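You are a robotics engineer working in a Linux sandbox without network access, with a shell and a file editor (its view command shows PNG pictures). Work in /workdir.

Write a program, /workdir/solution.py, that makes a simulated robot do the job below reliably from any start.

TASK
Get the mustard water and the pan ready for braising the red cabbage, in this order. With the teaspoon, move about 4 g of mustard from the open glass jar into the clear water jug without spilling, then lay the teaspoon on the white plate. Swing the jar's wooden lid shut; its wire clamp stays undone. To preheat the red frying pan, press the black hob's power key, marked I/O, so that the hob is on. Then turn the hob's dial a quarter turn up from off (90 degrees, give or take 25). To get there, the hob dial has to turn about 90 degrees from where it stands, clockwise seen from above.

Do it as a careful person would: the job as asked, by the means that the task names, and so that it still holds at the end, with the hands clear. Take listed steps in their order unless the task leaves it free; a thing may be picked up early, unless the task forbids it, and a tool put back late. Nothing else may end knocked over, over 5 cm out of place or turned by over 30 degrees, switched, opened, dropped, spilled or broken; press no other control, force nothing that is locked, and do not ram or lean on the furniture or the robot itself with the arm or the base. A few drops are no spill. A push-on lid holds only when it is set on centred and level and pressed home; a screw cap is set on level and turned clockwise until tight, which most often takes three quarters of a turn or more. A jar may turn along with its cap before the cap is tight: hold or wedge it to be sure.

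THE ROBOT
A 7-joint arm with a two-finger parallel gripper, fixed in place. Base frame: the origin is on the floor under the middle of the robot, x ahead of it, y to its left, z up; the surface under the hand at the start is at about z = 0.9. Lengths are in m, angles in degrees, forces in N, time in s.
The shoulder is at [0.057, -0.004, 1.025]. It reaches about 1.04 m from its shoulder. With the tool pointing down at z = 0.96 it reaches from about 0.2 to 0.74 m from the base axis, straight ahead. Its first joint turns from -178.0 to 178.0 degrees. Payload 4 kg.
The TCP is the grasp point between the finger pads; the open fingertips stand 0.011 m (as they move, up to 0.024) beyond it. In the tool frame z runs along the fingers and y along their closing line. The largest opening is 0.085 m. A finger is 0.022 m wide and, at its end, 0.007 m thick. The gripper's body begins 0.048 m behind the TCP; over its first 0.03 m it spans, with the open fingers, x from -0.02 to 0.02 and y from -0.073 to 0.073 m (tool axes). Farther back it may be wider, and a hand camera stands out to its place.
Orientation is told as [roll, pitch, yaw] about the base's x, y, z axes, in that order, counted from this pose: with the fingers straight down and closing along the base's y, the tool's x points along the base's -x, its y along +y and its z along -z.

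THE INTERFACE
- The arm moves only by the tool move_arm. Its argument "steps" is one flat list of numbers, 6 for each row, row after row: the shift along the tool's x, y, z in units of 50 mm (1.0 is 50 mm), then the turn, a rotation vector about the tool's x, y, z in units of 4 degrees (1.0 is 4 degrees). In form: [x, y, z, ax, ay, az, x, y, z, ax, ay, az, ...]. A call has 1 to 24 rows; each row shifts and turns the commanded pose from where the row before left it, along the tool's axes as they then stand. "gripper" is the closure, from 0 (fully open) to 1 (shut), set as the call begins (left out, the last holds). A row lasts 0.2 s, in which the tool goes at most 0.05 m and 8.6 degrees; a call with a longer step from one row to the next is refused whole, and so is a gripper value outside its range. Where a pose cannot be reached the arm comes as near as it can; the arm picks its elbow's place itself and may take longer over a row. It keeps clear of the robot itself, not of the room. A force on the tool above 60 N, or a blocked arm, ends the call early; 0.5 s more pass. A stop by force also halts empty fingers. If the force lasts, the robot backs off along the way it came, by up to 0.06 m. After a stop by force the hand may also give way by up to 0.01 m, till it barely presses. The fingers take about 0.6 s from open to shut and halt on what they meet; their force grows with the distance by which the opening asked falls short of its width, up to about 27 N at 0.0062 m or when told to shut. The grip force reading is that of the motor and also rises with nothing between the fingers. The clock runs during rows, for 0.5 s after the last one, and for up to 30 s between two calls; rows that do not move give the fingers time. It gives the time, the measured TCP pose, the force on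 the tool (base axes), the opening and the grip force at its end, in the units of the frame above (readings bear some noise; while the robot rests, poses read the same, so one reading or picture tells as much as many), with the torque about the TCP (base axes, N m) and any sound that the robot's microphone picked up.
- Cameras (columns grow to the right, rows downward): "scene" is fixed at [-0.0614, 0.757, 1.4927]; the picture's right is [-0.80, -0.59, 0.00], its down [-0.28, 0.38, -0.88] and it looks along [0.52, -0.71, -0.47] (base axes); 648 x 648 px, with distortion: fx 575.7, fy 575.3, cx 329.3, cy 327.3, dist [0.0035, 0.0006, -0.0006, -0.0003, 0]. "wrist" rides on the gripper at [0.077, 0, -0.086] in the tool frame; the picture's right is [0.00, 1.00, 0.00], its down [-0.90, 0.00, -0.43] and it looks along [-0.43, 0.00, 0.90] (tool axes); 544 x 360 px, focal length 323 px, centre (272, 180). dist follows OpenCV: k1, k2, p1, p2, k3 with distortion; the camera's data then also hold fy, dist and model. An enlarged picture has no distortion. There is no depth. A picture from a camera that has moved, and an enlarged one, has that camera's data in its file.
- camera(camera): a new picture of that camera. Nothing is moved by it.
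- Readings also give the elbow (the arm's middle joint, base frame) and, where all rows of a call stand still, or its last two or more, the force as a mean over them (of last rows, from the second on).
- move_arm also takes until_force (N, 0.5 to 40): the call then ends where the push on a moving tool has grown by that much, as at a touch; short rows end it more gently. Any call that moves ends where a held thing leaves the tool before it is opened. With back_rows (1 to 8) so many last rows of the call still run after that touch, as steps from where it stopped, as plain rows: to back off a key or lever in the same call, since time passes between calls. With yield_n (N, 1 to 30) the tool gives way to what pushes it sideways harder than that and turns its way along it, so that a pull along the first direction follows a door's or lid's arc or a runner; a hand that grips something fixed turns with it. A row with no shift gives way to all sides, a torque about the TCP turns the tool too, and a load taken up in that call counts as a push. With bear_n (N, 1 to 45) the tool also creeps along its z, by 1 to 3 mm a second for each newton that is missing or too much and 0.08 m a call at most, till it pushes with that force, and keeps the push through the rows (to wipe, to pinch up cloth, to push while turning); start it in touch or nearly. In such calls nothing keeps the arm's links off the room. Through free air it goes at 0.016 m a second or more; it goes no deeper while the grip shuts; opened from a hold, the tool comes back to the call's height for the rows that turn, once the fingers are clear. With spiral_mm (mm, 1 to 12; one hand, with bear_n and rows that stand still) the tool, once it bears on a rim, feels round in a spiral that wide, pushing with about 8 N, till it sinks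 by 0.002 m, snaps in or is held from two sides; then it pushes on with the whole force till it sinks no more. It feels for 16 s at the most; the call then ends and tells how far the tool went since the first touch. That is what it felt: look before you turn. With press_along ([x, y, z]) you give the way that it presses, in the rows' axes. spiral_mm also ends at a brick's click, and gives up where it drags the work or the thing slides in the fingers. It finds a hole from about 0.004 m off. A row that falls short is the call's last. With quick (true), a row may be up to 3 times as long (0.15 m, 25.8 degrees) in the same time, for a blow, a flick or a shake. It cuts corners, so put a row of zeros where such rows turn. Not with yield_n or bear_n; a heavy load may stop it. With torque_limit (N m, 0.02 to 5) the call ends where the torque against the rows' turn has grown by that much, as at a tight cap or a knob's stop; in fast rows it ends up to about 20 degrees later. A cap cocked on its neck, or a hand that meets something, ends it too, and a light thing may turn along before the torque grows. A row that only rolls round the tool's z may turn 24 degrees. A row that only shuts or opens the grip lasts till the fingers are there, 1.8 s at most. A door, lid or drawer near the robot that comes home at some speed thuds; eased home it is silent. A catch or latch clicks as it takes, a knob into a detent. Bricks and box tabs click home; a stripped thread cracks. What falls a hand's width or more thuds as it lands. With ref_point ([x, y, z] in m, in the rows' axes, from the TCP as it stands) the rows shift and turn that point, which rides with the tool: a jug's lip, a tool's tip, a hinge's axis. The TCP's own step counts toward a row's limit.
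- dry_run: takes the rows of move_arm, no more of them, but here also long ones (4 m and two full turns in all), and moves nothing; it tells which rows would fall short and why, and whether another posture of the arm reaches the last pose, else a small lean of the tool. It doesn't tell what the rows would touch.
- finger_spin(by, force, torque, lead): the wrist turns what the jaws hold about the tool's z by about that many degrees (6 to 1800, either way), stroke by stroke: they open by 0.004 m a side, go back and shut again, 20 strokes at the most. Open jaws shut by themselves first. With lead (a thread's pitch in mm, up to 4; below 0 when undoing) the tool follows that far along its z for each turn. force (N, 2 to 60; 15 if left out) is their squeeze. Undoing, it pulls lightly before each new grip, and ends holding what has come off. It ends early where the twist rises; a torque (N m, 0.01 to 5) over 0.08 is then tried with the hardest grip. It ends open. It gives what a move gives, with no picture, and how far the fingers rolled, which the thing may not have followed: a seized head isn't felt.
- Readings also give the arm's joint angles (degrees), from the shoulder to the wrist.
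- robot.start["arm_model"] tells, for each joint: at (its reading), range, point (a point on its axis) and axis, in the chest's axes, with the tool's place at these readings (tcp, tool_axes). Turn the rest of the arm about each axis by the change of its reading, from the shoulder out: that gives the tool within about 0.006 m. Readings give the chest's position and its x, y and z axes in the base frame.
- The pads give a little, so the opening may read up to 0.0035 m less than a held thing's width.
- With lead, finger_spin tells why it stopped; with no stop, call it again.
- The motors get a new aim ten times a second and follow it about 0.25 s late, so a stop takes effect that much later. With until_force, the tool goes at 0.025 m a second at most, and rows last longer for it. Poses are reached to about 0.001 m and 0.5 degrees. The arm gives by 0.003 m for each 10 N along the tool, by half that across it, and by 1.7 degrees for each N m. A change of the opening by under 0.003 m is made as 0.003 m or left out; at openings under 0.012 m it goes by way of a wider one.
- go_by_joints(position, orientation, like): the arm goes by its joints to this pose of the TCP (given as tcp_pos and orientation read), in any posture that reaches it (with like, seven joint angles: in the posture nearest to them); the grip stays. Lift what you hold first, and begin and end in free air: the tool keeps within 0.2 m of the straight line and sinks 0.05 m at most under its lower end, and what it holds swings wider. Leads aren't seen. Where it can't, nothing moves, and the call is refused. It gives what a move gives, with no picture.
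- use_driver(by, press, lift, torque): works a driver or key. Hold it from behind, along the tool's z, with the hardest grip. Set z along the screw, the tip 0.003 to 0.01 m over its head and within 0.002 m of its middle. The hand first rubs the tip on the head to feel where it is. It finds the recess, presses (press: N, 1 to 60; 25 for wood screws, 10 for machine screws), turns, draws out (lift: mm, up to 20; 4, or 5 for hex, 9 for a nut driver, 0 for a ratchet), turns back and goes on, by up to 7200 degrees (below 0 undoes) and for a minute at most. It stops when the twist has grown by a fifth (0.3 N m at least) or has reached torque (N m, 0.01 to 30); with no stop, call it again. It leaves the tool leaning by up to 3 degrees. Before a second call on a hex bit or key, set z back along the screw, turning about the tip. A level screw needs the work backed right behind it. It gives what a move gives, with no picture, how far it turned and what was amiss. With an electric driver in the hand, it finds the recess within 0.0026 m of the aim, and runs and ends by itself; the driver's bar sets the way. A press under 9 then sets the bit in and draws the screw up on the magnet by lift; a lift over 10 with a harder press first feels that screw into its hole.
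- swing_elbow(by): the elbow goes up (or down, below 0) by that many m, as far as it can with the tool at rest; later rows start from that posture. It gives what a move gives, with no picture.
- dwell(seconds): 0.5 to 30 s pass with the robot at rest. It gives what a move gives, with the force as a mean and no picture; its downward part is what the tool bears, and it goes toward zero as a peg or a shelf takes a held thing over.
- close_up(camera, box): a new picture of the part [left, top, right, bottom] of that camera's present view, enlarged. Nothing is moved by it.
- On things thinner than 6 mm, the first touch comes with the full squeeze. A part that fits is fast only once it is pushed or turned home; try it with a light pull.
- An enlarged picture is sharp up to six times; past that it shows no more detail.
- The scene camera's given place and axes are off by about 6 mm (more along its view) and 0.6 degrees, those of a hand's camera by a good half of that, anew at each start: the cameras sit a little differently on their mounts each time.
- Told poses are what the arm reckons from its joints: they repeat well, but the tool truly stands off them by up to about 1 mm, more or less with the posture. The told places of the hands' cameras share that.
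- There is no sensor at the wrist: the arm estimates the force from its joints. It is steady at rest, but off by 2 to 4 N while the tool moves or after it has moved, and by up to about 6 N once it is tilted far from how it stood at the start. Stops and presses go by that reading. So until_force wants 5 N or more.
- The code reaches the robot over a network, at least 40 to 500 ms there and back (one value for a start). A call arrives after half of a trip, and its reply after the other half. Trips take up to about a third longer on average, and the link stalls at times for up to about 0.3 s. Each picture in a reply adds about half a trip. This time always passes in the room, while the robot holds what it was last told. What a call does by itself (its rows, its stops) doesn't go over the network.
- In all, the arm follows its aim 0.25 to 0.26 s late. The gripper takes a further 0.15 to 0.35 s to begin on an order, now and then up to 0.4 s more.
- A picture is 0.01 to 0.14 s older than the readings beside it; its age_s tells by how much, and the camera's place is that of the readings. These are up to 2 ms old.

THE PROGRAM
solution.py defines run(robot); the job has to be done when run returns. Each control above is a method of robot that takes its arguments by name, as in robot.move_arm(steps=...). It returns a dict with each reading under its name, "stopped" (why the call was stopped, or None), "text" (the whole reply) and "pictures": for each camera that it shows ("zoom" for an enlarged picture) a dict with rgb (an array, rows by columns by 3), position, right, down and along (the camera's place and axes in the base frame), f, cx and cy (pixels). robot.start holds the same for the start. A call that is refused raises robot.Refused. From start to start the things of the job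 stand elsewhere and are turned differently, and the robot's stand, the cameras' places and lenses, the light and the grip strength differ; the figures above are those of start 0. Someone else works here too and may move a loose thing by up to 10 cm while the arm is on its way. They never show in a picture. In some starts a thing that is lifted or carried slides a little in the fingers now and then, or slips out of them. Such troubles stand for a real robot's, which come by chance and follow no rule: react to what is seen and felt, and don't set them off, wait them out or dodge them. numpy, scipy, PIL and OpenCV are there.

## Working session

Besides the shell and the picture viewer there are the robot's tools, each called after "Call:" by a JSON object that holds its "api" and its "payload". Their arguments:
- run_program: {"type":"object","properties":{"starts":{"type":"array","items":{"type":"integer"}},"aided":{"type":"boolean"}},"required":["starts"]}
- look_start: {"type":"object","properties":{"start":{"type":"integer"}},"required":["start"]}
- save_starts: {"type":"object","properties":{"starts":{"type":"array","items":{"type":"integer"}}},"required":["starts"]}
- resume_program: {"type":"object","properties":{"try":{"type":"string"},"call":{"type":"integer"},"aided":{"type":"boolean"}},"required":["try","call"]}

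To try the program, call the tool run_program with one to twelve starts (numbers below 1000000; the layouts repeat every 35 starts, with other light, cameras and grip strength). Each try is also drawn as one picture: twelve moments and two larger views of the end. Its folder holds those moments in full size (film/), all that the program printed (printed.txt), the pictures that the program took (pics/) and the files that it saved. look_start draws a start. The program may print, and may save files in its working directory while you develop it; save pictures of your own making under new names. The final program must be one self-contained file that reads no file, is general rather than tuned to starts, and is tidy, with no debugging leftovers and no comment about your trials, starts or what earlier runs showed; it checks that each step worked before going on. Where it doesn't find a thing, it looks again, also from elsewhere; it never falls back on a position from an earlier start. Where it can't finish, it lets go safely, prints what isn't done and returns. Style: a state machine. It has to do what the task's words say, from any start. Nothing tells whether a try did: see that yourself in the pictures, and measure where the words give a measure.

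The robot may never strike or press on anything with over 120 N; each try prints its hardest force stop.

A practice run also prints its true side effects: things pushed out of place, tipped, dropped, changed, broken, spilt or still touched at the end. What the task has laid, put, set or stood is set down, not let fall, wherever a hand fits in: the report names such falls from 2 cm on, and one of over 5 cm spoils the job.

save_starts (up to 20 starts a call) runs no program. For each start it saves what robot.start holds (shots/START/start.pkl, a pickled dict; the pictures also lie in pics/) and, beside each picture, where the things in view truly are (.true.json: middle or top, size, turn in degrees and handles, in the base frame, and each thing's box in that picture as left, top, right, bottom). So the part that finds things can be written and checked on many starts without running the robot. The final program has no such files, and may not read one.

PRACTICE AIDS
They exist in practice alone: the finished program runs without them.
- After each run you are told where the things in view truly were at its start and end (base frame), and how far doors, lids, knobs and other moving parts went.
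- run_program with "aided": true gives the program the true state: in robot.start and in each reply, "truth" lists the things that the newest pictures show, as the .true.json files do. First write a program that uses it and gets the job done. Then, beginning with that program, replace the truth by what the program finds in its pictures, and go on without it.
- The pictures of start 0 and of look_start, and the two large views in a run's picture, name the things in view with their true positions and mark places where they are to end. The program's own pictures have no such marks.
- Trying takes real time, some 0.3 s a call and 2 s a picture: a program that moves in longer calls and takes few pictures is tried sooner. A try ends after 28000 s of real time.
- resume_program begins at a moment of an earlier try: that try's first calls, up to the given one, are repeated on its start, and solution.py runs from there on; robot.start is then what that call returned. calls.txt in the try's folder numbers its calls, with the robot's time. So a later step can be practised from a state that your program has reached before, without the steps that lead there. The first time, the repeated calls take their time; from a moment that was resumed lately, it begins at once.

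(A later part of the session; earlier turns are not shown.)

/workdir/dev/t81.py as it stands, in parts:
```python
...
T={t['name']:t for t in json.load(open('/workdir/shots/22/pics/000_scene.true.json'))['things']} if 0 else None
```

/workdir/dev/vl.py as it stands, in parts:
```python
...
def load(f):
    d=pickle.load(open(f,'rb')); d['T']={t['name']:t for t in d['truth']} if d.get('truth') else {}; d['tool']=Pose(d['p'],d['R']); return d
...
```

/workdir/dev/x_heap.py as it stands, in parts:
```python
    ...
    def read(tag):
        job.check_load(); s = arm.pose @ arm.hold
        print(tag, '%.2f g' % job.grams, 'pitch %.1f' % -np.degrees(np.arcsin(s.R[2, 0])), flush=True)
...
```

View /workdir/view/a.png

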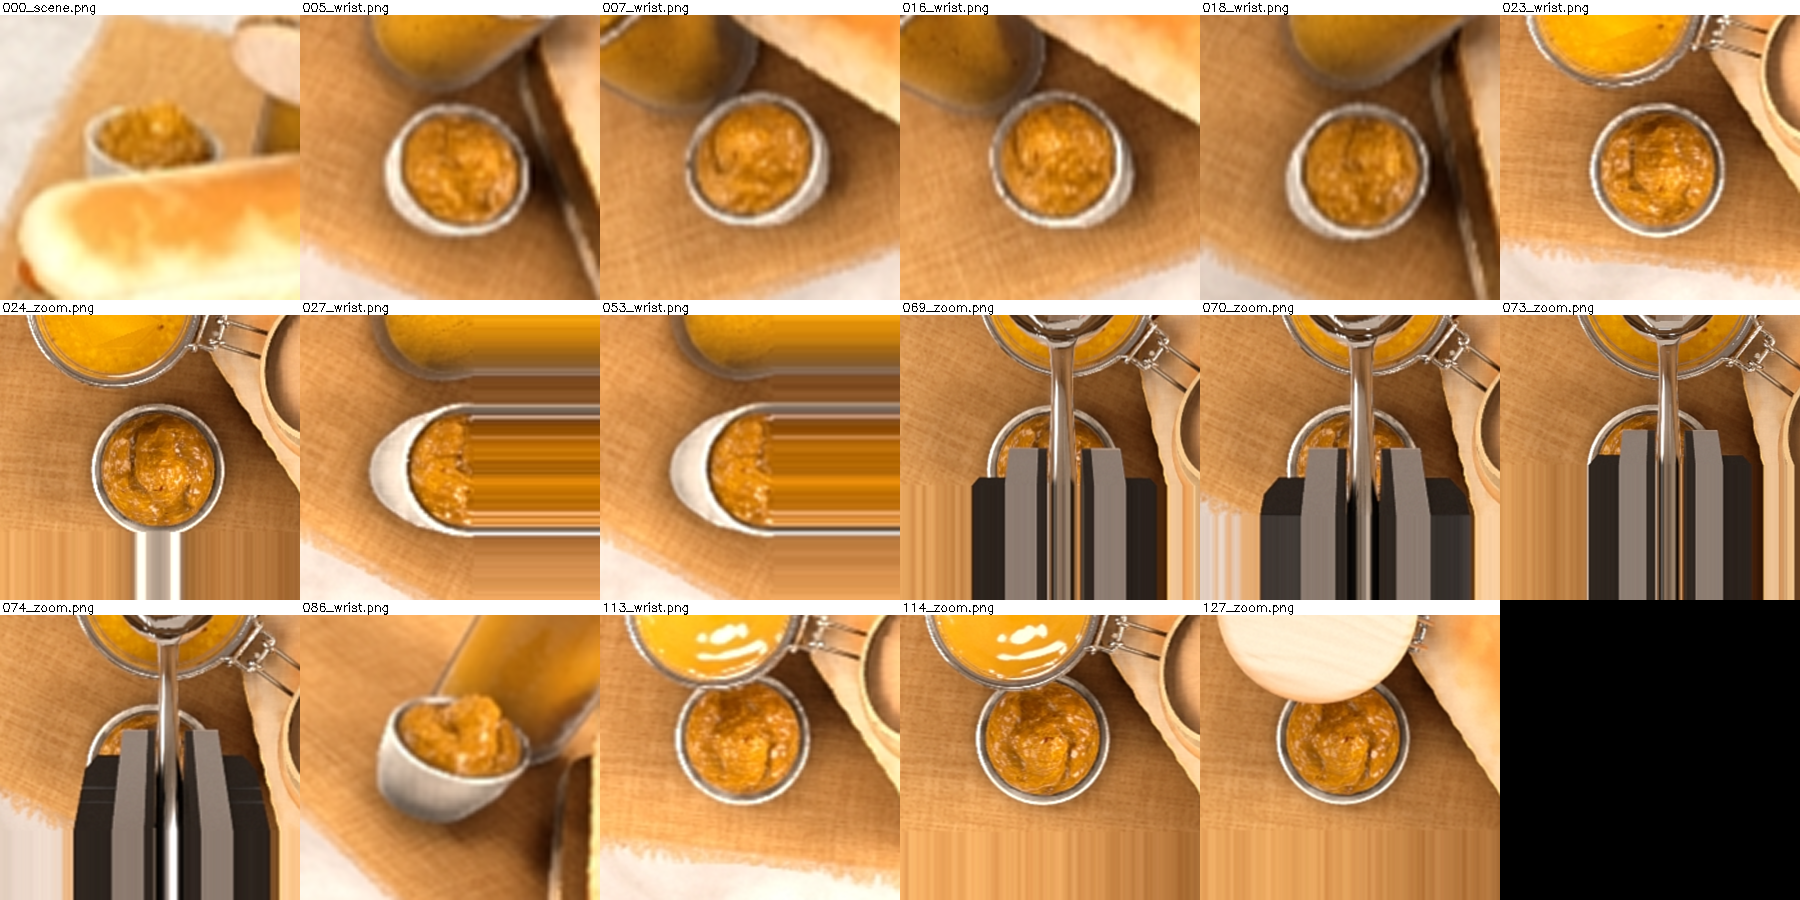

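```bash
cd /workdir && sed -n 52,70p runs/046_start33/calls.txt; for n in 069_zoom 070_zoom 073_zoom 074_zoom 081_zoom 085_zoom; do echo $n $(cat runs/046_start33/pics/$n.json); done; grep -h "MOVED" runs/*/log.txt | awk '{$1=""; print}' | sort | uniq | head -20; python3 - <<'EOF'
import glob,pickle,numpy as np,collections
seen={}
for r in sorted(glob.glob('/workdir/runs/0*')):
    L=[]
    for f in sorted(glob.glob(r+'/[0-9][0-9]_*.pkl')):
        try: d=pickle.load(open(f,'rb'))
        except Exception: continue
        for t in d.get('truth') or []:
            if t['name']=='little mustard dish': L.append((f.split('/')[-1],t['centre'],t.get('yaw')))
    if L:
        y=np.array([l[2] for l in L],float); c=np.array([l[1] for l in L])
        seen[r]=1
        if np.ptp(y)>3 or np.ptp(c,axis=0).max()>0.002:
            i=np.argmax((abs(y-y[0])>3)|(abs(c-c[0]).max(1)>0.002)); print(r,L[i-1],L[i],L[-1])
print(len(seen),'aided runs with the dish')
EOF
```

```text
52 113.8 s move_arm
53 117.4 s move_arm
54 117.5 s close_up
55 118.3 s close_up
56 120.0 s move_arm
57 120.1 s close_up
58 120.9 s close_up
59 122.0 s move_arm
60 125.0 s move_arm
61 128.1 s dwell
62 132.3 s move_arm
63 133.9 s dwell
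64 133.9 s close_up
65 140.2 s move_arm
66 141.8 s move_arm
67 141.9 s close_up
68 142.6 s camera
69 146.8 s move_arm
70 150.4 s dwell
069_zoom {"position": [0.6414, 0.3373, 1.2673], "right": [0.7642, -0.6446, -0.0211], "down": [-0.6428, -0.764, 0.0559], "along": [-0.0521, -0.0292, -0.9982], "f": 733.1, "cx": 262.9, "cy": 236.7, "age_s": 0.102}
070_zoom {"position": [0.6415, 0.3373, 1.267], "right": [0.7644, -0.6444, -0.0217], "down": [-0.6426, -0.7642, 0.0563], "along": [-0.0528, -0.0291, -0.9982], "f": 576.4, "cx": 262.2, "cy": 238.8, "age_s": 0.095}
073_zoom {"position": [0.6429, 0.3392, 1.2152], "right": [0.7648, -0.6442, -0.0132], "down": [-0.6421, -0.7638, 0.0655], "along": [-0.0523, -0.0416, -0.9978], "f": 727.7, "cx": 261.9, "cy": 234.0, "age_s": 0.117}
074_zoom {"position": [0.6431, 0.3391, 1.215], "right": [0.7647, -0.6442, -0.0134], "down": [-0.6421, -0.7638, 0.066], "along": [-0.0528, -0.0419, -0.9978], "f": 456.6, "cx": 267.1, "cy": 232.9, "age_s": 0.116}
081_zoom {"position": [0.5812, 0.261, 1.1696], "right": [0.773, -0.6334, -0.0356], "down": [-0.5431, -0.6318, -0.553], "along": [0.3277, 0.447, -0.8324], "f": 730.0, "cx": 261.8, "cy": 235.3, "age_s": 0.106}
085_zoom {"position": [0.3437, -0.0161, 1.2108], "right": [0.9994, -0.0088, -0.0338], "down": [-0.0267, -0.8178, -0.5749], "along": [-0.0226, 0.5755, -0.8175], "f": 732.3, "cx": 261.8, "cy": 233.2, "age_s": 0.115}
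 MOVED
 clip-top mustard jar [0.646, 0.35, 0.957] [0.641, 0.347, 0.957] -71.0 -68.0
 clip-top mustard jar [0.649, 0.351, 0.957] [0.642, 0.346, 0.957] -74.0 -67.0
 clip-top mustard jar [0.65, 0.351, 0.957] [0.646, 0.35, 0.957] -76.0 -71.0
 clip-top mustard jar [0.65, 0.351, 0.957] [0.65, 0.355, 0.957] -76.0 -75.0
 heap of mustard [0.592, 0.295, 0.927] [0.595, 0.3, 0.927] None None
 heap of mustard [0.592, 0.344, 0.927] [0.596, 0.35, 0.927] None None
 heap of mustard [0.593, 0.295, 0.927] [0.591, 0.29, 0.927] None None
 heap of mustard [0.595, 0.093, 0.927] [0.594, 0.1, 0.927] None None
 heap of mustard [0.595, 0.293, 0.927] [0.595, 0.301, 0.927] None None
 heap of mustard [0.595, 0.293, 0.927] [0.596, 0.303, 0.927] None None
 hob by 0
 hob by 113
 hob by 15
 hob by 204
 hob by 212
 hob by 4
 hob fake 0
 hob fake 113
 hob fake 15
/workdir/runs/009_start0 ('41_at_lid_s.pkl', [0.595, 0.293, 0.918], -92.0) ('42_pushed_s.pkl', [0.595, 0.293, 0.918], -97.0) ('48_dial_z.pkl', [0.595, 0.293, 0.918], -97.0)
/workdir/runs/011_start1 ('30_dipped.pkl', [0.595, 0.293, 0.918], -93.0) ('31_scooped.pkl', [0.596, 0.301, 0.918], 48.0) ('62_turned_z.pkl', [0.598, 0.3, 0.918], -16.0)
/workdir/runs/011_start10 ('36_over_jar.pkl', [0.595, 0.293, 0.918], -92.0) ('37_dipped.pkl', [0.592, 0.294, 0.918], -72.0) ('62_turned_z.pkl', [0.591, 0.292, 0.919], -75.0)
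/workdir/runs/011_start7 ('44_at_lid_s.pkl', [0.595, 0.293, 0.918], -93.0) ('45_pushed_s.pkl', [0.592, 0.295, 0.918], 168.0) ('55_turned_z.pkl', [0.591, 0.29, 0.918], -67.0)
/workdir/runs/011_start9 ('44_at_lid_s.pkl', [0.595, 0.293, 0.918], -93.0) ('45_pushed_s.pkl', [0.596, 0.304, 0.918], 100.0) ('55_turned_z.pkl', [0.598, 0.3, 0.918], -160.0)
/workdir/runs/013_start12 ('33_shut_lid.pkl', [0.595, 0.093, 0.918], -93.0) ('34_check_lid.pkl', [0.597, 0.103, 0.918], 68.0) ('44_check_hob.pkl', [0.597, 0.103, 0.918], 68.0)
/workdir/runs/013_start3 ('33_shut_lid.pkl', [0.595, 0.293, 0.918], -94.0) ('34_check_lid.pkl', [0.595, 0.299, 0.919], -61.0) ('44_check_hob.pkl', [0.595, 0.299, 0.919], -61.0)
/workdir/runs/013_start8 ('36_shut_lid.pkl', [0.595, 0.343, 0.918], -93.0) ('37_check_lid.pkl', [0.595, 0.349, 0.919], -108.0) ('47_check_hob.pkl', [0.595, 0.349, 0.919], -108.0)
/workdir/runs/018_start11 ('24_scoop.pkl', [0.645, 0.243, 0.918], -95.0) ('25_scoop.pkl', [0.645, 0.243, 0.918], -96.0) ('46_lay_spoon.pkl', [0.649, 0.261, 0.918], -11.0)
/workdir/runs/018_start14 ('25_scoop.pkl', [0.595, 0.293, 0.918], -95.0) ('26_scoop.pkl', [0.594, 0.293, 0.918], -97.0) ('47_lay_spoon.pkl', [0.603, 0.308, 0.919], 1.0)
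/workdir/runs/019_start11 ('32_scoop.pkl', [0.645, 0.243, 0.918], -95.0) ('33_scoop.pkl', [0.645, 0.243, 0.918], -97.0) ('52_scoop.pkl', [0.644, 0.243, 0.918], -104.0)
/workdir/runs/019_start2 ('29_scoop.pkl', [0.595, 0.293, 0.918], -95.0) ('30_scoop.pkl', [0.595, 0.293, 0.918], -97.0) ('55_scoop.pkl', [0.594, 0.293, 0.918], -102.0)
/workdir/runs/020_start11 ('34_scoop.pkl', [0.645, 0.243, 0.918], -95.0) ('35_scoop.pkl', [0.645, 0.243, 0.918], -97.0) ('40_scoop.pkl', [0.645, 0.243, 0.918], -97.0)
/workdir/runs/020_start2 ('29_scoop.pkl', [0.595, 0.293, 0.918], -94.0) ('30_scoop.pkl', [0.595, 0.293, 0.918], -96.0) ('43_scoop.pkl', [0.595, 0.293, 0.918], -96.0)
/workdir/runs/021_start0 ('33_shut_lid.pkl', [0.595, 0.293, 0.918], -93.0) ('34_check_lid.pkl', [0.595, 0.293, 0.918], -99.0) ('44_check_hob.pkl', [0.595, 0.293, 0.918], -99.0)
/workdir/runs/021_start1 ('49_shut_lid.pkl', [0.595, 0.293, 0.918], -94.0) ('50_check_lid.pkl', [0.592, 0.299, 0.918], 151.0) ('60_check_hob.pkl', [0.595, 0.295, 0.918], -30.0)
/workdir/runs/021_start2 ('33_shut_lid.pkl', [0.595, 0.293, 0.918], -92.0) ('34_check_lid.pkl', [0.595, 0.293, 0.918], -98.0) ('44_check_hob.pkl', [0.595, 0.293, 0.918], -98.0)
/workdir/runs/021_start4 ('33_shut_lid.pkl', [0.595, 0.343, 0.918], -93.0) ('34_check_lid.pkl', [0.594, 0.343, 0.918], -101.0) ('44_check_hob.pkl', [0.594, 0.343, 0.918], -101.0)
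/workdir/runs/021_start5 ('36_shut_lid.pkl', [0.645, 0.293, 0.918], -95.0) ('37_check_lid.pkl', [0.647, 0.3, 0.918], -153.0) ('47_check_hob.pkl', [0.647, 0.3, 0.918], -153.0)
/workdir/runs/021_start6 ('33_shut_lid.pkl', [0.595, 0.343, 0.918], -93.0) ('34_check_lid.pkl', [0.595, 0.343, 0.919], -101.0) ('44_check_hob.pkl', [0.595, 0.343, 0.919], -101.0)
/workdir/runs/022_start10 ('40_scoop.pkl', [0.595, 0.293, 0.918], -93.0) ('41_scoop.pkl', [0.601, 0.296, 0.918], -26.0) ('55_lay_spoon.pkl', [0.586, 0.29, 0.918], -16.0)
/workdir/runs/022_start7 ('49_shut_lid.pkl', [0.595, 0.293, 0.918], -93.0) ('50_check_lid.pkl', [0.595, 0.293, 0.918], -101.0) ('58_press_key.pkl', [0.595, 0.293, 0.918], -101.0)
/workdir/runs/022_start9 ('51_shut_lid.pkl', [0.595, 0.293, 0.918], -93.0) ('52_check_lid.pkl', [0.593, 0.292, 0.918], 65.0) ('60_press_key.pkl', [0.596, 0.295, 0.919], 125.0)
/workdir/runs/024_start11 ('44_shut_lid.pkl', [0.645, 0.243, 0.918], -93.0) ('45_check_lid.pkl', [0.643, 0.248, 0.918], 120.0) ('55_check_hob.pkl', [0.643, 0.248, 0.918], 120.0)
/workdir/runs/024_start13 ('43_shut_lid.pkl', [0.645, 0.393, 0.918], -92.0) ('44_check_lid.pkl', [0.643, 0.395, 0.918], 120.0) ('54_check_hob.pkl', [0.643, 0.395, 0.918], 120.0)
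/workdir/runs/024_start14 ('50_scoop.pkl', [0.595, 0.293, 0.918], -92.0) ('51_take_spoon.pkl', [0.595, 0.293, 0.919], -101.0) ('91_take_spoon.pkl', [0.595, 0.293, 0.919], -101.0)
/workdir/runs/025_start14 ('35_shut_lid.pkl', [0.595, 0.293, 0.918], -92.0) ('36_check_lid.pkl', [0.595, 0.293, 0.918], -97.0) ('46_check_hob.pkl', [0.595, 0.293, 0.918], -97.0)
/workdir/runs/027_start10 ('37_shut_lid.pkl', [0.595, 0.293, 0.918], -92.0) ('38_check_lid.pkl', [0.595, 0.293, 0.918], -96.0) ('48_check_hob.pkl', [0.595, 0.293, 0.918], -96.0)
/workdir/runs/027_start12 ('33_shut_lid.pkl', [0.595, 0.093, 0.918], -92.0) ('34_check_lid.pkl', [0.593, 0.095, 0.918], -11.0) ('44_check_hob.pkl', [0.593, 0.095, 0.918], -11.0)
/workdir/runs/027_start15 ('36_shut_lid.pkl', [0.595, 0.243, 0.918], -93.0) ('37_check_lid.pkl', [0.595, 0.25, 0.919], -126.0) ('47_check_hob.pkl', [0.595, 0.25, 0.919], -126.0)
/workdir/runs/027_start16 ('33_shut_lid.pkl', [0.595, 0.293, 0.918], -92.0) ('34_check_lid.pkl', [0.598, 0.299, 0.918], -81.0) ('44_check_hob.pkl', [0.599, 0.303, 0.918], 108.0)
/workdir/runs/027_start17 ('33_shut_lid.pkl', [0.595, 0.293, 0.918], -92.0) ('34_check_lid.pkl', [0.594, 0.296, 0.918], 92.0) ('44_check_hob.pkl', [0.59, 0.295, 0.918], -132.0)
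/workdir/runs/027_start19 ('41_shut_lid.pkl', [0.595, 0.293, 0.918], -93.0) ('42_check_lid.pkl', [0.59, 0.305, 0.919], 74.0) ('52_check_hob.pkl', [0.59, 0.305, 0.919], 74.0)
/workdir/runs/027_start3 ('36_shut_lid.pkl', [0.595, 0.293, 0.918], -93.0) ('37_check_lid.pkl', [0.595, 0.293, 0.918], -99.0) ('47_check_hob.pkl', [0.595, 0.293, 0.918], -99.0)
/workdir/runs/027_start7 ('33_shut_lid.pkl', [0.595, 0.293, 0.918], -92.0) ('34_check_lid.pkl', [0.591, 0.292, 0.918], -51.0) ('44_check_hob.pkl', [0.594, 0.294, 0.918], 136.0)
/workdir/runs/027_start8 ('44_shut_lid.pkl', [0.595, 0.343, 0.918], -92.0) ('45_check_lid.pkl', [0.594, 0.348, 0.919], -10.0) ('55_check_hob.pkl', [0.594, 0.348, 0.919], -10.0)
/workdir/runs/028_start44 ('52_shut_lid.pkl', [0.595, 0.293, 0.918], -93.0) ('53_check_lid.pkl', [0.595, 0.293, 0.918], -97.0) ('72_check_hob.pkl', [0.595, 0.293, 0.918], -97.0)
/workdir/runs/030_start105 ('37_shut_lid.pkl', [0.595, 0.293, 0.918], -93.0) ('38_check_lid.pkl', [0.601, 0.301, 0.918], 66.0) ('48_check_hob.pkl', [0.592, 0.294, 0.918], -111.0)
/workdir/runs/030_start106 ('33_shut_lid.pkl', [0.595, 0.293, 0.918], -92.0) ('34_check_lid.pkl', [0.594, 0.293, 0.918], -100.0) ('44_check_hob.pkl', [0.594, 0.293, 0.918], -100.0)
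/workdir/runs/030_start109 ('33_shut_lid.pkl', [0.595, 0.343, 0.918], -92.0) ('34_check_lid.pkl', [0.595, 0.343, 0.918], -99.0) ('44_check_hob.pkl', [0.595, 0.343, 0.918], -99.0)
/workdir/runs/030_start110 ('33_shut_lid.pkl', [0.645, 0.293, 0.918], -92.0) ('34_check_lid.pkl', [0.644, 0.293, 0.918], -97.0) ('44_check_hob.pkl', [0.644, 0.293, 0.918], -97.0)
/workdir/runs/030_start111 ('37_shut_lid.pkl', [0.595, 0.343, 0.918], -93.0) ('38_check_lid.pkl', [0.596, 0.352, 0.918], 154.0) ('48_check_hob.pkl', [0.596, 0.352, 0.918], 154.0)
/workdir/runs/030_start118 ('30_shut_lid.pkl', [0.645, 0.393, 0.918], -92.0) ('31_check_lid.pkl', [0.645, 0.393, 0.918], -96.0) ('41_check_hob.pkl', [0.645, 0.393, 0.918], -96.0)
/workdir/runs/030_start119 ('33_shut_lid.pkl', [0.595, 0.293, 0.918], -93.0) ('34_check_lid.pkl', [0.592, 0.29, 0.918], -21.0) ('44_check_hob.pkl', [0.593, 0.293, 0.918], 120.0)
/workdir/runs/030_start122 ('33_shut_lid.pkl', [0.595, 0.293, 0.918], -93.0) ('34_check_lid.pkl', [0.594, 0.293, 0.918], -99.0) ('44_check_hob.pkl', [0.594, 0.293, 0.918], -99.0)
/workdir/runs/030_start150 ('37_shut_lid.pkl', [0.595, 0.293, 0.918], -93.0) ('38_check_lid.pkl', [0.597, 0.301, 0.918], 172.0) ('48_check_hob.pkl', [0.597, 0.301, 0.918], 172.0)
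/workdir/runs/035_start116 ('33_shut_lid.pkl', [0.645, 0.243, 0.918], -92.0) ('34_check_lid.pkl', [0.644, 0.243, 0.918], 72.0) ('44_check_hob.pkl', [0.644, 0.243, 0.918], 72.0)
/workdir/runs/035_start387 ('34_shut_lid.pkl', [0.595, 0.293, 0.918], -92.0) ('35_check_lid.pkl', [0.591, 0.292, 0.919], -74.0) ('45_check_hob.pkl', [0.591, 0.292, 0.919], -74.0)
/workdir/runs/035_start465 ('33_shut_lid.pkl', [0.595, 0.293, 0.918], -93.0) ('34_check_lid.pkl', [0.594, 0.298, 0.919], 14.0) ('44_check_hob.pkl', [0.594, 0.298, 0.919], 14.0)
/workdir/runs/036_start351 ('44_shut_lid.pkl', [0.595, 0.293, 0.918], -93.0) ('45_check_lid.pkl', [0.595, 0.293, 0.918], -64.0) ('55_check_hob.pkl', [0.595, 0.293, 0.918], -64.0)
/workdir/runs/040_start22 ('37_shut_lid.pkl', [0.645, 0.243, 0.918], -93.0) ('38_check_lid.pkl', [0.649, 0.249, 0.918], -77.0) ('48_check_hob.pkl', [0.651, 0.247, 0.918], -71.0)
/workdir/runs/040_start26 ('54_shut_lid.pkl', [0.595, 0.293, 0.918], -94.0) ('55_check_lid.pkl', [0.593, 0.291, 0.918], 19.0) ('65_check_hob.pkl', [0.591, 0.293, 0.918], -175.0)
/workdir/runs/040_start27 ('40_shut_lid.pkl', [0.645, 0.243, 0.918], -92.0) ('41_check_lid.pkl', [0.644, 0.243, 0.918], -97.0) ('51_check_hob.pkl', [0.644, 0.243, 0.918], -97.0)
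/workdir/runs/041_start26 ('13_take_spoon.pkl', [0.595, 0.293, 0.918], -92.0) ('14_take_spoon.pkl', [0.594, 0.295, 0.918], 21.0) ('52_check_hob.pkl', [0.555, 0.259, 0.918], 80.0)
/workdir/runs/041_start27 ('33_shut_lid.pkl', [0.645, 0.243, 0.918], -93.0) ('34_check_lid.pkl', [0.645, 0.243, 0.918], -97.0) ('44_check_hob.pkl', [0.645, 0.243, 0.918], -97.0)
/workdir/runs/041_start97 ('33_shut_lid.pkl', [0.645, 0.243, 0.918], -95.0) ('34_check_lid.pkl', [0.644, 0.243, 0.918], -99.0) ('44_check_hob.pkl', [0.644, 0.243, 0.918], -99.0)
/workdir/runs/043_start61 ('30_shut_lid.pkl', [0.595, 0.293, 0.918], -92.0) ('31_check_lid.pkl', [0.591, 0.295, 0.918], -136.0) ('41_check_hob.pkl', [0.594, 0.292, 0.918], 41.0)
/workdir/runs/043_start709 ('33_shut_lid.pkl', [0.595, 0.293, 0.918], -93.0) ('34_check_lid.pkl', [0.594, 0.293, 0.918], -101.0) ('44_check_hob.pkl', [0.594, 0.293, 0.918], -101.0)
/workdir/runs/043_start712 ('53_shut_lid.pkl', [0.594, 0.093, 0.918], -95.0) ('54_check_lid.pkl', [0.604, 0.107, 0.919], 37.0) ('64_check_hob.pkl', [0.604, 0.107, 0.919], 37.0)
/workdir/runs/043_start717 ('36_shut_lid.pkl', [0.595, 0.293, 0.918], -92.0) ('37_check_lid.pkl', [0.596, 0.303, 0.918], 140.0) ('47_check_hob.pkl', [0.6, 0.297, 0.918], -49.0)
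/workdir/runs/043_start720 ('36_shut_lid.pkl', [0.645, 0.243, 0.918], -92.0) ('37_check_lid.pkl', [0.644, 0.243, 0.918], -97.0) ('47_check_hob.pkl', [0.644, 0.243, 0.918], -97.0)
/workdir/runs/043_start721 ('30_shut_lid.pkl', [0.645, 0.243, 0.918], -95.0) ('31_check_lid.pkl', [0.644, 0.243, 0.918], -102.0) ('41_check_hob.pkl', [0.644, 0.243, 0.918], -102.0)
/workdir/runs/043_start723 ('33_shut_lid.pkl', [0.595, 0.193, 0.918], -93.0) ('34_check_lid.pkl', [0.6, 0.204, 0.918], 62.0) ('44_check_hob.pkl', [0.6, 0.204, 0.918], 62.0)
/workdir/runs/044_start712 ('42_scoop.pkl', [0.595, 0.093, 0.918], -95.0) ('43_scoop.pkl', [0.595, 0.093, 0.918], -97.0) ('66_check_hob.pkl', [0.595, 0.093, 0.918], -101.0)
/workdir/runs/044_start736 ('33_shut_lid.pkl', [0.595, 0.293, 0.918], -93.0) ('34_check_lid.pkl', [0.594, 0.293, 0.918], -99.0) ('44_check_hob.pkl', [0.594, 0.293, 0.918], -99.0)
/workdir/runs/044_start738 ('33_shut_lid.pkl', [0.595, 0.293, 0.918], -92.0) ('34_check_lid.pkl', [0.593, 0.301, 0.918], -132.0) ('44_check_hob.pkl', [0.593, 0.301, 0.918], -132.0)
/workdir/runs/044_start739 ('41_shut_lid.pkl', [0.595, 0.343, 0.918], -92.0) ('42_check_lid.pkl', [0.594, 0.353, 0.918], 154.0) ('52_check_hob.pkl', [0.595, 0.349, 0.918], -20.0)
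/workdir/runs/044_start740 ('37_shut_lid.pkl', [0.645, 0.293, 0.918], -93.0) ('38_check_lid.pkl', [0.642, 0.295, 0.919], -122.0) ('48_check_hob.pkl', [0.642, 0.295, 0.919], -122.0)
/workdir/runs/044_start741 ('43_shut_lid.pkl', [0.595, 0.343, 0.918], -92.0) ('44_check_lid.pkl', [0.595, 0.343, 0.918], -96.0) ('54_check_hob.pkl', [0.595, 0.343, 0.918], -96.0)
/workdir/runs/044_start742 ('33_shut_lid.pkl', [0.595, 0.293, 0.918], -92.0) ('34_check_lid.pkl', [0.605, 0.297, 0.918], -129.0) ('44_check_hob.pkl', [0.605, 0.297, 0.918], -129.0)
/workdir/runs/044_start743 ('33_shut_lid.pkl', [0.595, 0.343, 0.918], -92.0) ('34_check_lid.pkl', [0.595, 0.343, 0.918], -97.0) ('44_check_hob.pkl', [0.595, 0.343, 0.918], -97.0)
/workdir/runs/044_start745 ('33_shut_lid.pkl', [0.595, 0.293, 0.918], -95.0) ('34_check_lid.pkl', [0.594, 0.293, 0.918], -102.0) ('44_check_hob.pkl', [0.594, 0.293, 0.918], -102.0)
/workdir/runs/044_start746 ('30_shut_lid.pkl', [0.645, 0.243, 0.918], -95.0) ('31_check_lid.pkl', [0.644, 0.243, 0.918], -100.0) ('41_check_hob.pkl', [0.644, 0.243, 0.918], -100.0)
/workdir/runs/045_start712 ('43_shut_lid.pkl', [0.595, 0.093, 0.918], -92.0) ('44_check_lid.pkl', [0.594, 0.093, 0.918], -98.0) ('54_check_hob.pkl', [0.594, 0.093, 0.918], -98.0)
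/workdir/runs/045_start735 ('33_shut_lid.pkl', [0.595, 0.293, 0.918], -94.0) ('34_check_lid.pkl', [0.594, 0.3, 0.919], -4.0) ('44_check_hob.pkl', [0.594, 0.3, 0.919], -4.0)
/workdir/runs/045_start749 ('39_shut_lid.pkl', [0.595, 0.293, 0.918], -93.0) ('40_check_lid.pkl', [0.589, 0.29, 0.918], 30.0) ('50_check_hob.pkl', [0.587, 0.294, 0.918], 137.0)
/workdir/runs/045_start751 ('33_shut_lid.pkl', [0.595, 0.293, 0.919], -91.0) ('34_check_lid.pkl', [0.609, 0.295, 0.919], -6.0) ('44_check_hob.pkl', [0.609, 0.295, 0.919], -6.0)
/workdir/runs/045_start757 ('33_shut_lid.pkl', [0.645, 0.243, 0.918], -93.0) ('34_check_lid.pkl', [0.637, 0.253, 0.918], -147.0) ('44_check_hob.pkl', [0.637, 0.253, 0.918], -147.0)
/workdir/runs/045_start759 ('17_scoop.pkl', [0.595, 0.293, 0.918], -92.0) ('18_scoop.pkl', [0.592, 0.299, 0.918], 149.0) ('44_check_hob.pkl', [0.603, 0.304, 0.918], 45.0)
/workdir/runs/045_start760 ('33_shut_lid.pkl', [0.595, 0.343, 0.918], -93.0) ('34_check_lid.pkl', [0.594, 0.343, 0.918], -97.0) ('44_check_hob.pkl', [0.594, 0.343, 0.918], -97.0)
/workdir/runs/045_start762 ('37_shut_lid.pkl', [0.645, 0.243, 0.918], -94.0) ('38_check_lid.pkl', [0.645, 0.243, 0.918], -99.0) ('48_check_hob.pkl', [0.645, 0.243, 0.918], -99.0)
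/workdir/runs/045_start764 ('33_shut_lid.pkl', [0.595, 0.293, 0.918], -93.0) ('34_check_lid.pkl', [0.594, 0.293, 0.918], -97.0) ('44_check_hob.pkl', [0.594, 0.293, 0.918], -97.0)
126 aided runs with the dish
```

```bash
cd /workdir && sed -n 1482,1511p solution.py && sed -n 746,797p solution.py && sed -n 1044,1051p solution.py; for r in 045_start735 045_start760; do echo == $r; awk '/STATE shut_lid/,/STATE check_hob/' runs/$r/log.txt | cut -c1-190; done
```

```text
    def shut_lid(self):
        """Push the lid from behind with the shut fingers, along its arc, till it drops onto the jar."""
        arm, scene = self.arm, self.scene

        def behind(jar, side, angle):
            point = (jar @ lid_pose(angle)).apply(HINGE * vec(1, 0, 0) + vec(-0.05, 0, 0.038))
            return hand(vec(0, 0, 0.018), point, jar.yaw + 140 * side, 50)

        jar = scene.locate('jar')
        side = max((1, -1), key=lambda side: min(arm.ease(behind(jar, side, angle)) for angle in (142, 25)))
        outside = behind(jar, side, 142).shifted(0.04 * jar.R[:, 0])
        arm.travel(Pose(at_height(outside.p, TRAVEL_HEIGHT), outside.R))
        jar = scene.confirm('jar')
        arm.move(behind(jar, side, 142).shifted(0.04 * jar.R[:, 0]), step=0.02, gripper=1.0)
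        arm.move(behind(jar, side, 142), step=0.01)
        arm.follow([behind(jar, side, angle) for angle in range(137, 24, -4)])
        arm.rise(gripper=0.0)
        return self.check_lid

    def check_lid(self):
        jar = self.scene.places['jar']
        self.scene.hover(jar.p, KINDS['jar'].distance)
        view = self.scene.look(jar.p, KINDS['jar'].size)
        score, jar = fit_shut_lid(view, jar)
        if score < 0.32 or mustard_shows(view, jar) > 0.3:
            return self.shut_lid
        del self.todo['lid']
        return self.check_hob

    def check_hob(self):

JAR_RIM, JUG_RIM, WATER, PLATE_TOP = COUNTER + vec(0.113, 0.145, 0.038, 0.02)
HINGE = vec(0.0412, 0, -0.012)                   # in the jar's frame: origin in its mouth, x axis toward the hinge
LID_OPEN = 125


def spot_jar(views, area):
    plan = Plan(views, area, JAR_RIM - 0.008, 2 * MM, 0.04)
    colour = saturation(plan.rgb)
    yellow = plan.mean_over(plan.merge(np.clip((colour - 0.7) / 0.15, 0, 1)), np.hypot(*plan.stencil(35)) < 24)
    score, mustard = plan.peak(yellow * plan.matcher(-colour, 0.02)(circle(0.028)))
    return score, lying(at_height(mustard.p, JAR_RIM), 0)


def fit_jar(view, jar):
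    """The grey wire ring around the jar's neck stands out from the yellow inside and the cloth outside."""
    scale = view.focal / np.linalg.norm(jar.p - view.eye.p) * MM
    colour = view.masked(blurred(saturation(view.rgb), 0.6 * scale))
    rings = np.array([circle(radius * MM, -0.013) for radius in (28.5, 31, 33.5)])

    def score(place):
        inside, ring, outside = view.read(colour, view.pixels(place(rings))).transpose(1, 0, 2)
        return total(np.tanh((np.minimum(inside, outside) - ring) / 0.2))

    shifts = box(range(-10, 11), range(-10, 11), [0]) * MM
    jar = jar.shifted(shifts[np.argmax(score(lambda points: jar.apply(points) + shifts[:, None, None]))])
    jar = refine(score, jar, (0.5, 0.5, 0, 0, 0, 0))
    return score(lambda points: jar.apply(points[None]))[0], jar


def lid_pose(angle):
    """The lid's frame, on the lid's axis and level with the hinge, in the jar's frame."""
    return lying(HINGE, 0, angle) @ lying(-HINGE * vec(1, 0, 0), 0)


def find_open_lid(view, jar):
    """The jar turned so that the rings of its open lid fit best, and how well they do."""
    rings = lid_pose(LID_OPEN).apply(np.array([circle(0.024, 0.006), circle(0.026, 0.010), circle(0.021, 0.012)]))
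    jars = [lying(jar.p, yaw) for yaw in np.arange(0, 360, 0.5)]
    scores = outline_strength(view, np.array([turned.apply(rings) for turned in jars]))
    return scores.max(), jars[np.argmax(scores)]


def mustard_shows(view, jar):
    """The share of the jar's mouth in which mustard is seen."""
    mouth = jar.p + np.array([circle(radius * MM, -0.008, 24) for radius in (6, 12, 18, 22)])
    return np.mean(view.read(saturation(view.rgb), view.pixels(mouth)) > 0.75)


def fit_shut_lid(view, jar):
    return fit_outline(view, circle(0.032, 0.016)[None], jar, (3, 3, 0, 0, 0, 0), (1.5, 0.5))

            ways = np.linspace(at_height(start, COUNTER), points, 12)
            passing = np.linalg.norm(ways - centre, axis=-1) - radius
            room = np.where(passing.min(axis=0) > min(apart(start, centre) - radius, 0.08) - 5 * MM,
                            np.minimum(room, passing[-1]), 0)
        return [(point, free) for point, free in zip(points, room) if free > 0.07 and apart(point, start) < 0.3]


# ----------------------------------------------------------------------------------------------------------- the job
== 045_start735
STATE shut_lid t 222.4
    move t 229.8 [0.623, 0.3335, 1.1527] q [16, 32, -30, 51, 20, 74, -10] w 0.0853 F [0.7, 0.9, -1.8]  
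  pic 31_shut_lid 
  spot_jar 0.75 [0.6504 0.3508 1.013 ] 0.0 err [ 0.4 -0.2] 75.5  (0.1s)
  pic 32_shut_lid 0.16
  fit_jar 0.85 [0.6506 0.3506 1.013 ] 0.0 err [ 0.6 -0.4] 75.5  (0.0s)
  find_open_lid 0.67 [0.6506 0.3506 1.013 ] -75.5 err [ 0.6 -0.4] 0.0  (0.1s)
    move t 232.0 [0.6231, 0.3334, 1.1608] q [17, 33, -30, 49, 20, 75, -10] w 0.0853 F [-0.5, 2.4, -1.1]  
    go_b t 237.5 [0.6808, 0.1989, 1.1598] q [-2, 29, -1, 66, -47, 67, 78] w 0.0853 F [-4.1, 2.3, -0.8]  
    move t 238.9 [0.6807, 0.1991, 1.1094] q [-3, 30, -1, 74, -51, 62, 85] w 0.0853 F [-2.7, 2.0, -1.7]  
  pic 33_shut_lid 0.16
  fit_jar 0.44 [0.6507 0.3504 1.013 ] -75.5 err [ 0.7 -0.6] 0.0  (0.0s)
    move t 241.9 [0.6808, 0.1982, 1.0142] q [-5, 36, -5, 83, -56, 52, 99] w 0.0 F [-1.8, 1.2, -2.6]  
    move t 243.9 [0.6711, 0.2372, 1.0138] q [-1, 34, -6, 85, -56, 47, 97] w 0.0 F [-2.6, 0.5, -3.2]  
    move t 249.5 [0.6527, 0.3069, 1.0743] q [7, 29, -4, 82, -53, 47, 83] w 0.0 F [-0.6, 0.4, -2.5]  
    move t 251.3 [0.6476, 0.3255, 1.0681] q [9, 29, -4, 83, -53, 44, 83] w 0.0 F [-4.0, 1.0, -2.7]  ['heard: thud']
    move t 252.7 [0.6479, 0.3257, 1.1101] q [10, 27, -3, 78, -49, 49, 77] w 0.0853 F [-2.8, 3.3, -2.1]  
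STATE check_lid t 252.7
    move t 255.4 [0.6226, 0.3339, 1.1524] q [42, 30, 24, 53, -15, 73, 7] w 0.0853 F [-0.9, 0.7, -1.2]  
  pic 34_check_lid 0.16
  fit_shut_lid 0.60 [0.65   0.3497 1.013 ] -75.5 err [ 0.  -1.3] -0.5  (0.1s)
  mustard_shows 0.0
STATE check_hob t 255.4
== 045_start760
STATE shut_lid t 170.9
    move t 173.1 [0.3948, -0.1615, 1.1601] q [-54, -4, -24, 92, -3, 74, 4] w 0.0851 F [-1.7, -0.4, 0.1]  
    go_b t 177.8 [0.6229, 0.383, 1.1599] q [33, 35, 0, 41, 0, 77, 0] w 0.0851 F [-1.2, -1.7, 1.1]  
    move t 178.7 [0.6233, 0.3814, 1.1527] q [33, 34, -1, 44, 0, 75, 0] w 0.0851 F [-3.7, 0.3, 1.0]  
  pic 31_shut_lid 
  spot_jar 0.67 [0.6502 0.4007 1.013 ] 0.0 err [ 0.2 -0.3] 76.1  (0.1s)
  pic 32_shut_lid 0.16
  fit_jar 0.85 [0.6503 0.4001 1.013 ] 0.0 err [ 0.3 -0.9] 76.1  (0.0s)
  find_open_lid 0.63 [0.6503 0.4001 1.013 ] -75.5 err [ 0.3 -0.9] 0.6  (0.1s)
    move t 181.2 [0.6815, 0.2485, 1.1098] q [-21, 38, -48, 72, -13, 46, 59] w 0.0851 F [-2.3, -0.6, 1.5]  
  pic 33_shut_lid 0.16
  fit_jar 0.50 [0.6502 0.401  1.013 ] -75.5 err [ 0.2 -0. ] 0.6  (0.0s)
    move t 183.1 [0.6792, 0.2497, 1.0131] q [-23, 45, -49, 82, -13, 33, 66] w 0.0 F [-1.6, -1.6, 2.6]  
    move t 184.7 [0.6706, 0.2877, 1.0136] q [-18, 44, -48, 83, -13, 30, 63] w 0.0 F [-3.8, -2.3, 2.0]  
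    move t 190.0 [0.6533, 0.3563, 1.0745] q [-8, 38, -44, 78, -12, 33, 52] w 0.0 F [-0.9, -1.2, 1.8]  ['heard: thud']
    move t 191.6 [0.6471, 0.3773, 1.0686] q [-5, 38, -43, 78, -12, 31, 51] w 0.0 F [-2.8, -1.3, 3.1]  
    move t 192.7 [0.6469, 0.3772, 1.1106] q [-4, 35, -42, 74, -12, 37, 48] w 0.0851 F [-3.5, -1.0, 1.4]  
STATE check_lid t 192.7
    move t 195.1 [0.6237, 0.3829, 1.1521] q [29, 35, -11, 43, 8, 76, -3] w 0.0851 F [-2.2, -1.7, 1.0]  
  pic 34_check_lid 0.16
  fit_shut_lid 0.56 [0.6504 0.3996 1.013 ] -75.5 err [ 0.4 -1.4] 0.6  (0.1s)
  mustard_shows 0.0
STATE check_hob t 195.1
```

```bash
cd /workdir && cat > dev/dish1.py <<'EOF'
import glob,pickle,numpy as np,sys,re
def series(r):
    L=[]
    fs=sorted(glob.glob(r+'/[0-9]*_*.pkl'),key=lambda f:int(f.split('/')[-1].split('_')[0]))
    for f in fs:
        d=pickle.load(open(f,'rb')); T={t['name']:t for t in d.get('truth') or []}
        if 'little mustard dish' in d.get('fresh',[]): L.append((f.split('/')[-1][:-4],T))
    return L
if __name__=='__main__':
  for r in sorted(sum([glob.glob('/workdir/runs/%s*'%p) for p in sys.argv[1:]],[])):
    L=series(r)
    if not L: continue
    y=[int(T['little mustard dish']['yaw']) for _,T in L]; c=np.array([T['little mustard dish']['centre'] for _,T in L])
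    j=np.array([T['clip-top mustard jar']['centre'] for _,T in L if 'clip-top mustard jar' in T])
    log=open(r+'/log.txt').read(); part=log[log.find('STATE shut_lid'):log.find('STATE check_hob')]
    out=[]; last=None
    for (n,_),a in zip(L,y):
        if a!=last: out.append('%s:%d'%(n[3:].lstrip('_'),a))
        last=a
    print(r[14:],'jar',j[0][:2],'moved %.0f'%(1000*np.linalg.norm(j[-1]-j[0])),'dish moved %.0f'%(1000*np.linalg.norm(c[-1]-c[0])),' '.join(out),re.findall(r'heard[^\]]*',part))
EOF
python3 dev/dish1.py 043 044 045 041
```

```text
041_start26 jar [0.65  0.351] moved 0 dish moved 52 look_around:-92 take_spoon:21 take_spoon:109 take_spoon:118 turn_spoon:-30 take_spoon:-121 take_spoon:-102 take_spoon:149 take_spoon:-81 take_spoon:-75 take_spoon:102 take_spoon:100 reach_jar:84 reach_jar:-55 scoop:-12 scoop:-166 scoop:-126 carry:-138 carry:79 pour:-148 shut_lid:-127 shut_lid:-174 shut_lid:-23 check_lid:59 ["heard: thud'"]
041_start27 jar [0.7   0.301] moved 0 dish moved 0 look_around:-92 scoop:-93 check_lid:-97 ["heard: thud'"]
041_start61 jar [0.65  0.351] moved 0 dish moved 0 look_around:-92 []
041_start97 jar [0.7   0.301] moved 0 dish moved 1 look_around:-92 scoop:-93 carry:-95 check_lid:-99 ["heard: thud'"]
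043_start61 jar [0.65  0.351] moved 0 dish moved 4 look_around:-92 check_lid:-136 ["heard: thud'"]
043_start709 jar [0.65  0.351] moved 1 dish moved 1 look_around:-92 scoop:-93 check_lid:-101 ["heard: thud'"]
043_start712 jar [0.65  0.151] moved 0 dish moved 17 look_around:-92 scoop:-93 scoop:-95 check_lid:37 ["heard: thud'"]
043_start717 jar [0.65  0.351] moved 0 dish moved 10 look_around:-92 check_lid:140 ["heard: thud'"]
043_start720 jar [0.7   0.301] moved 0 dish moved 1 look_around:-92 check_lid:-97 ["heard: thud'"]
043_start721 jar [0.7   0.301] moved 0 dish moved 1 look_around:-92 scoop:-93 carry:-95 check_lid:-102 ["heard: thud'"]
043_start723 jar [0.65  0.251] moved 0 dish moved 12 look_around:-92 scoop:-93 check_lid:62 ["heard: thud'"]
043_start728 jar [0.65  0.401] moved 0 dish moved 0 look_around:-92 check_lid:-95 ["heard: thud'"]
044_start712 jar [0.65  0.151] moved 0 dish moved 0 look_around:-92 scoop:-93 scoop:-95 scoop:-97 check_lid:-101 ["heard: thud'"]
044_start735 jar [0.65  0.351] moved 1 dish moved 5 look_around:-92 scoop:-93 check_lid:168 ["heard: thud'"]
044_start736 jar [0.65  0.351] moved 0 dish moved 1 look_around:-92 scoop:-93 check_lid:-99 ["heard: thud'"]
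044_start738 jar [0.65  0.351] moved 0 dish moved 8 look_around:-92 check_lid:-132 ["heard: thud'"]
044_start739 jar [0.65  0.401] moved 0 dish moved 10 look_around:-92 check_lid:154 ["heard: thud'"]
044_start740 jar [0.7   0.351] moved 0 dish moved 4 look_around:-92 scoop:-93 check_lid:-122 ["heard: thud'"]
044_start741 jar [0.65  0.401] moved 0 dish moved 0 look_around:-92 check_lid:-96 ["heard: thud'"]
044_start742 jar [0.65  0.351] moved 0 dish moved 11 look_around:-92 check_lid:-129 ["heard: thud'"]
044_start743 jar [0.65  0.401] moved 0 dish moved 0 look_around:-92 check_lid:-97 ["heard: thud'"]
044_start745 jar [0.65  0.351] moved 0 dish moved 1 look_around:-92 scoop:-93 carry:-95 check_lid:-102 ["heard: thud'"]
044_start746 jar [0.7   0.301] moved 0 dish moved 1 look_around:-92 scoop:-93 pour:-95 check_lid:-100 ["heard: thud'"]
044_start748 jar [0.7   0.451] moved 0 dish moved 0 look_around:-92 check_lid:-95 ["heard: thud'"]
045_start712 jar [0.65  0.151] moved 0 dish moved 1 look_around:-92 check_lid:-98 ["heard: thud'"]
045_start735 jar [0.65  0.351] moved 0 dish moved 7 look_around:-92 scoop:-94 check_lid:-4 ["heard: thud'"]
045_start749 jar [0.65  0.351] moved 0 dish moved 7 look_around:-92 scoop:-93 check_lid:30 ["heard: thud'"]
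045_start750 jar [0.65  0.301] moved 0 dish moved 0 look_around:-92 check_lid:-95 ["heard: thud'"]
045_start751 jar [0.65  0.351] moved 0 dish moved 14 look_around:-92 carry:-91 check_lid:-6 ["heard: thud'"]
045_start753 jar [0.65  0.351] moved 0 dish moved 0 look_around:-92 check_lid:-95 ["heard: thud'"]
045_start754 jar [0.65  0.351] moved 0 dish moved 0 look_around:-92 check_lid:-95 ["heard: thud'"]
045_start757 jar [0.7   0.301] moved 0 dish moved 13 look_around:-92 scoop:-93 check_lid:-147 ["heard: thud'"]
045_start759 jar [0.65  0.351] moved 0 dish moved 14 look_around:-92 scoop:149 scoop:88 scoop:-5 scoop:-111 carry:87 carry:-16 pour:45 ["heard: thud'"]
045_start760 jar [0.65  0.401] moved 0 dish moved 1 look_around:-92 scoop:-93 check_lid:-97 ["heard: thud'"]
045_start762 jar [0.7   0.301] moved 0 dish moved 0 look_around:-92 scoop:-94 check_lid:-99 ["heard: thud'"]
045_start764 jar [0.65  0.351] moved 0 dish moved 1 look_around:-92 scoop:-93 check_lid:-97 ["heard: thud'"]
```

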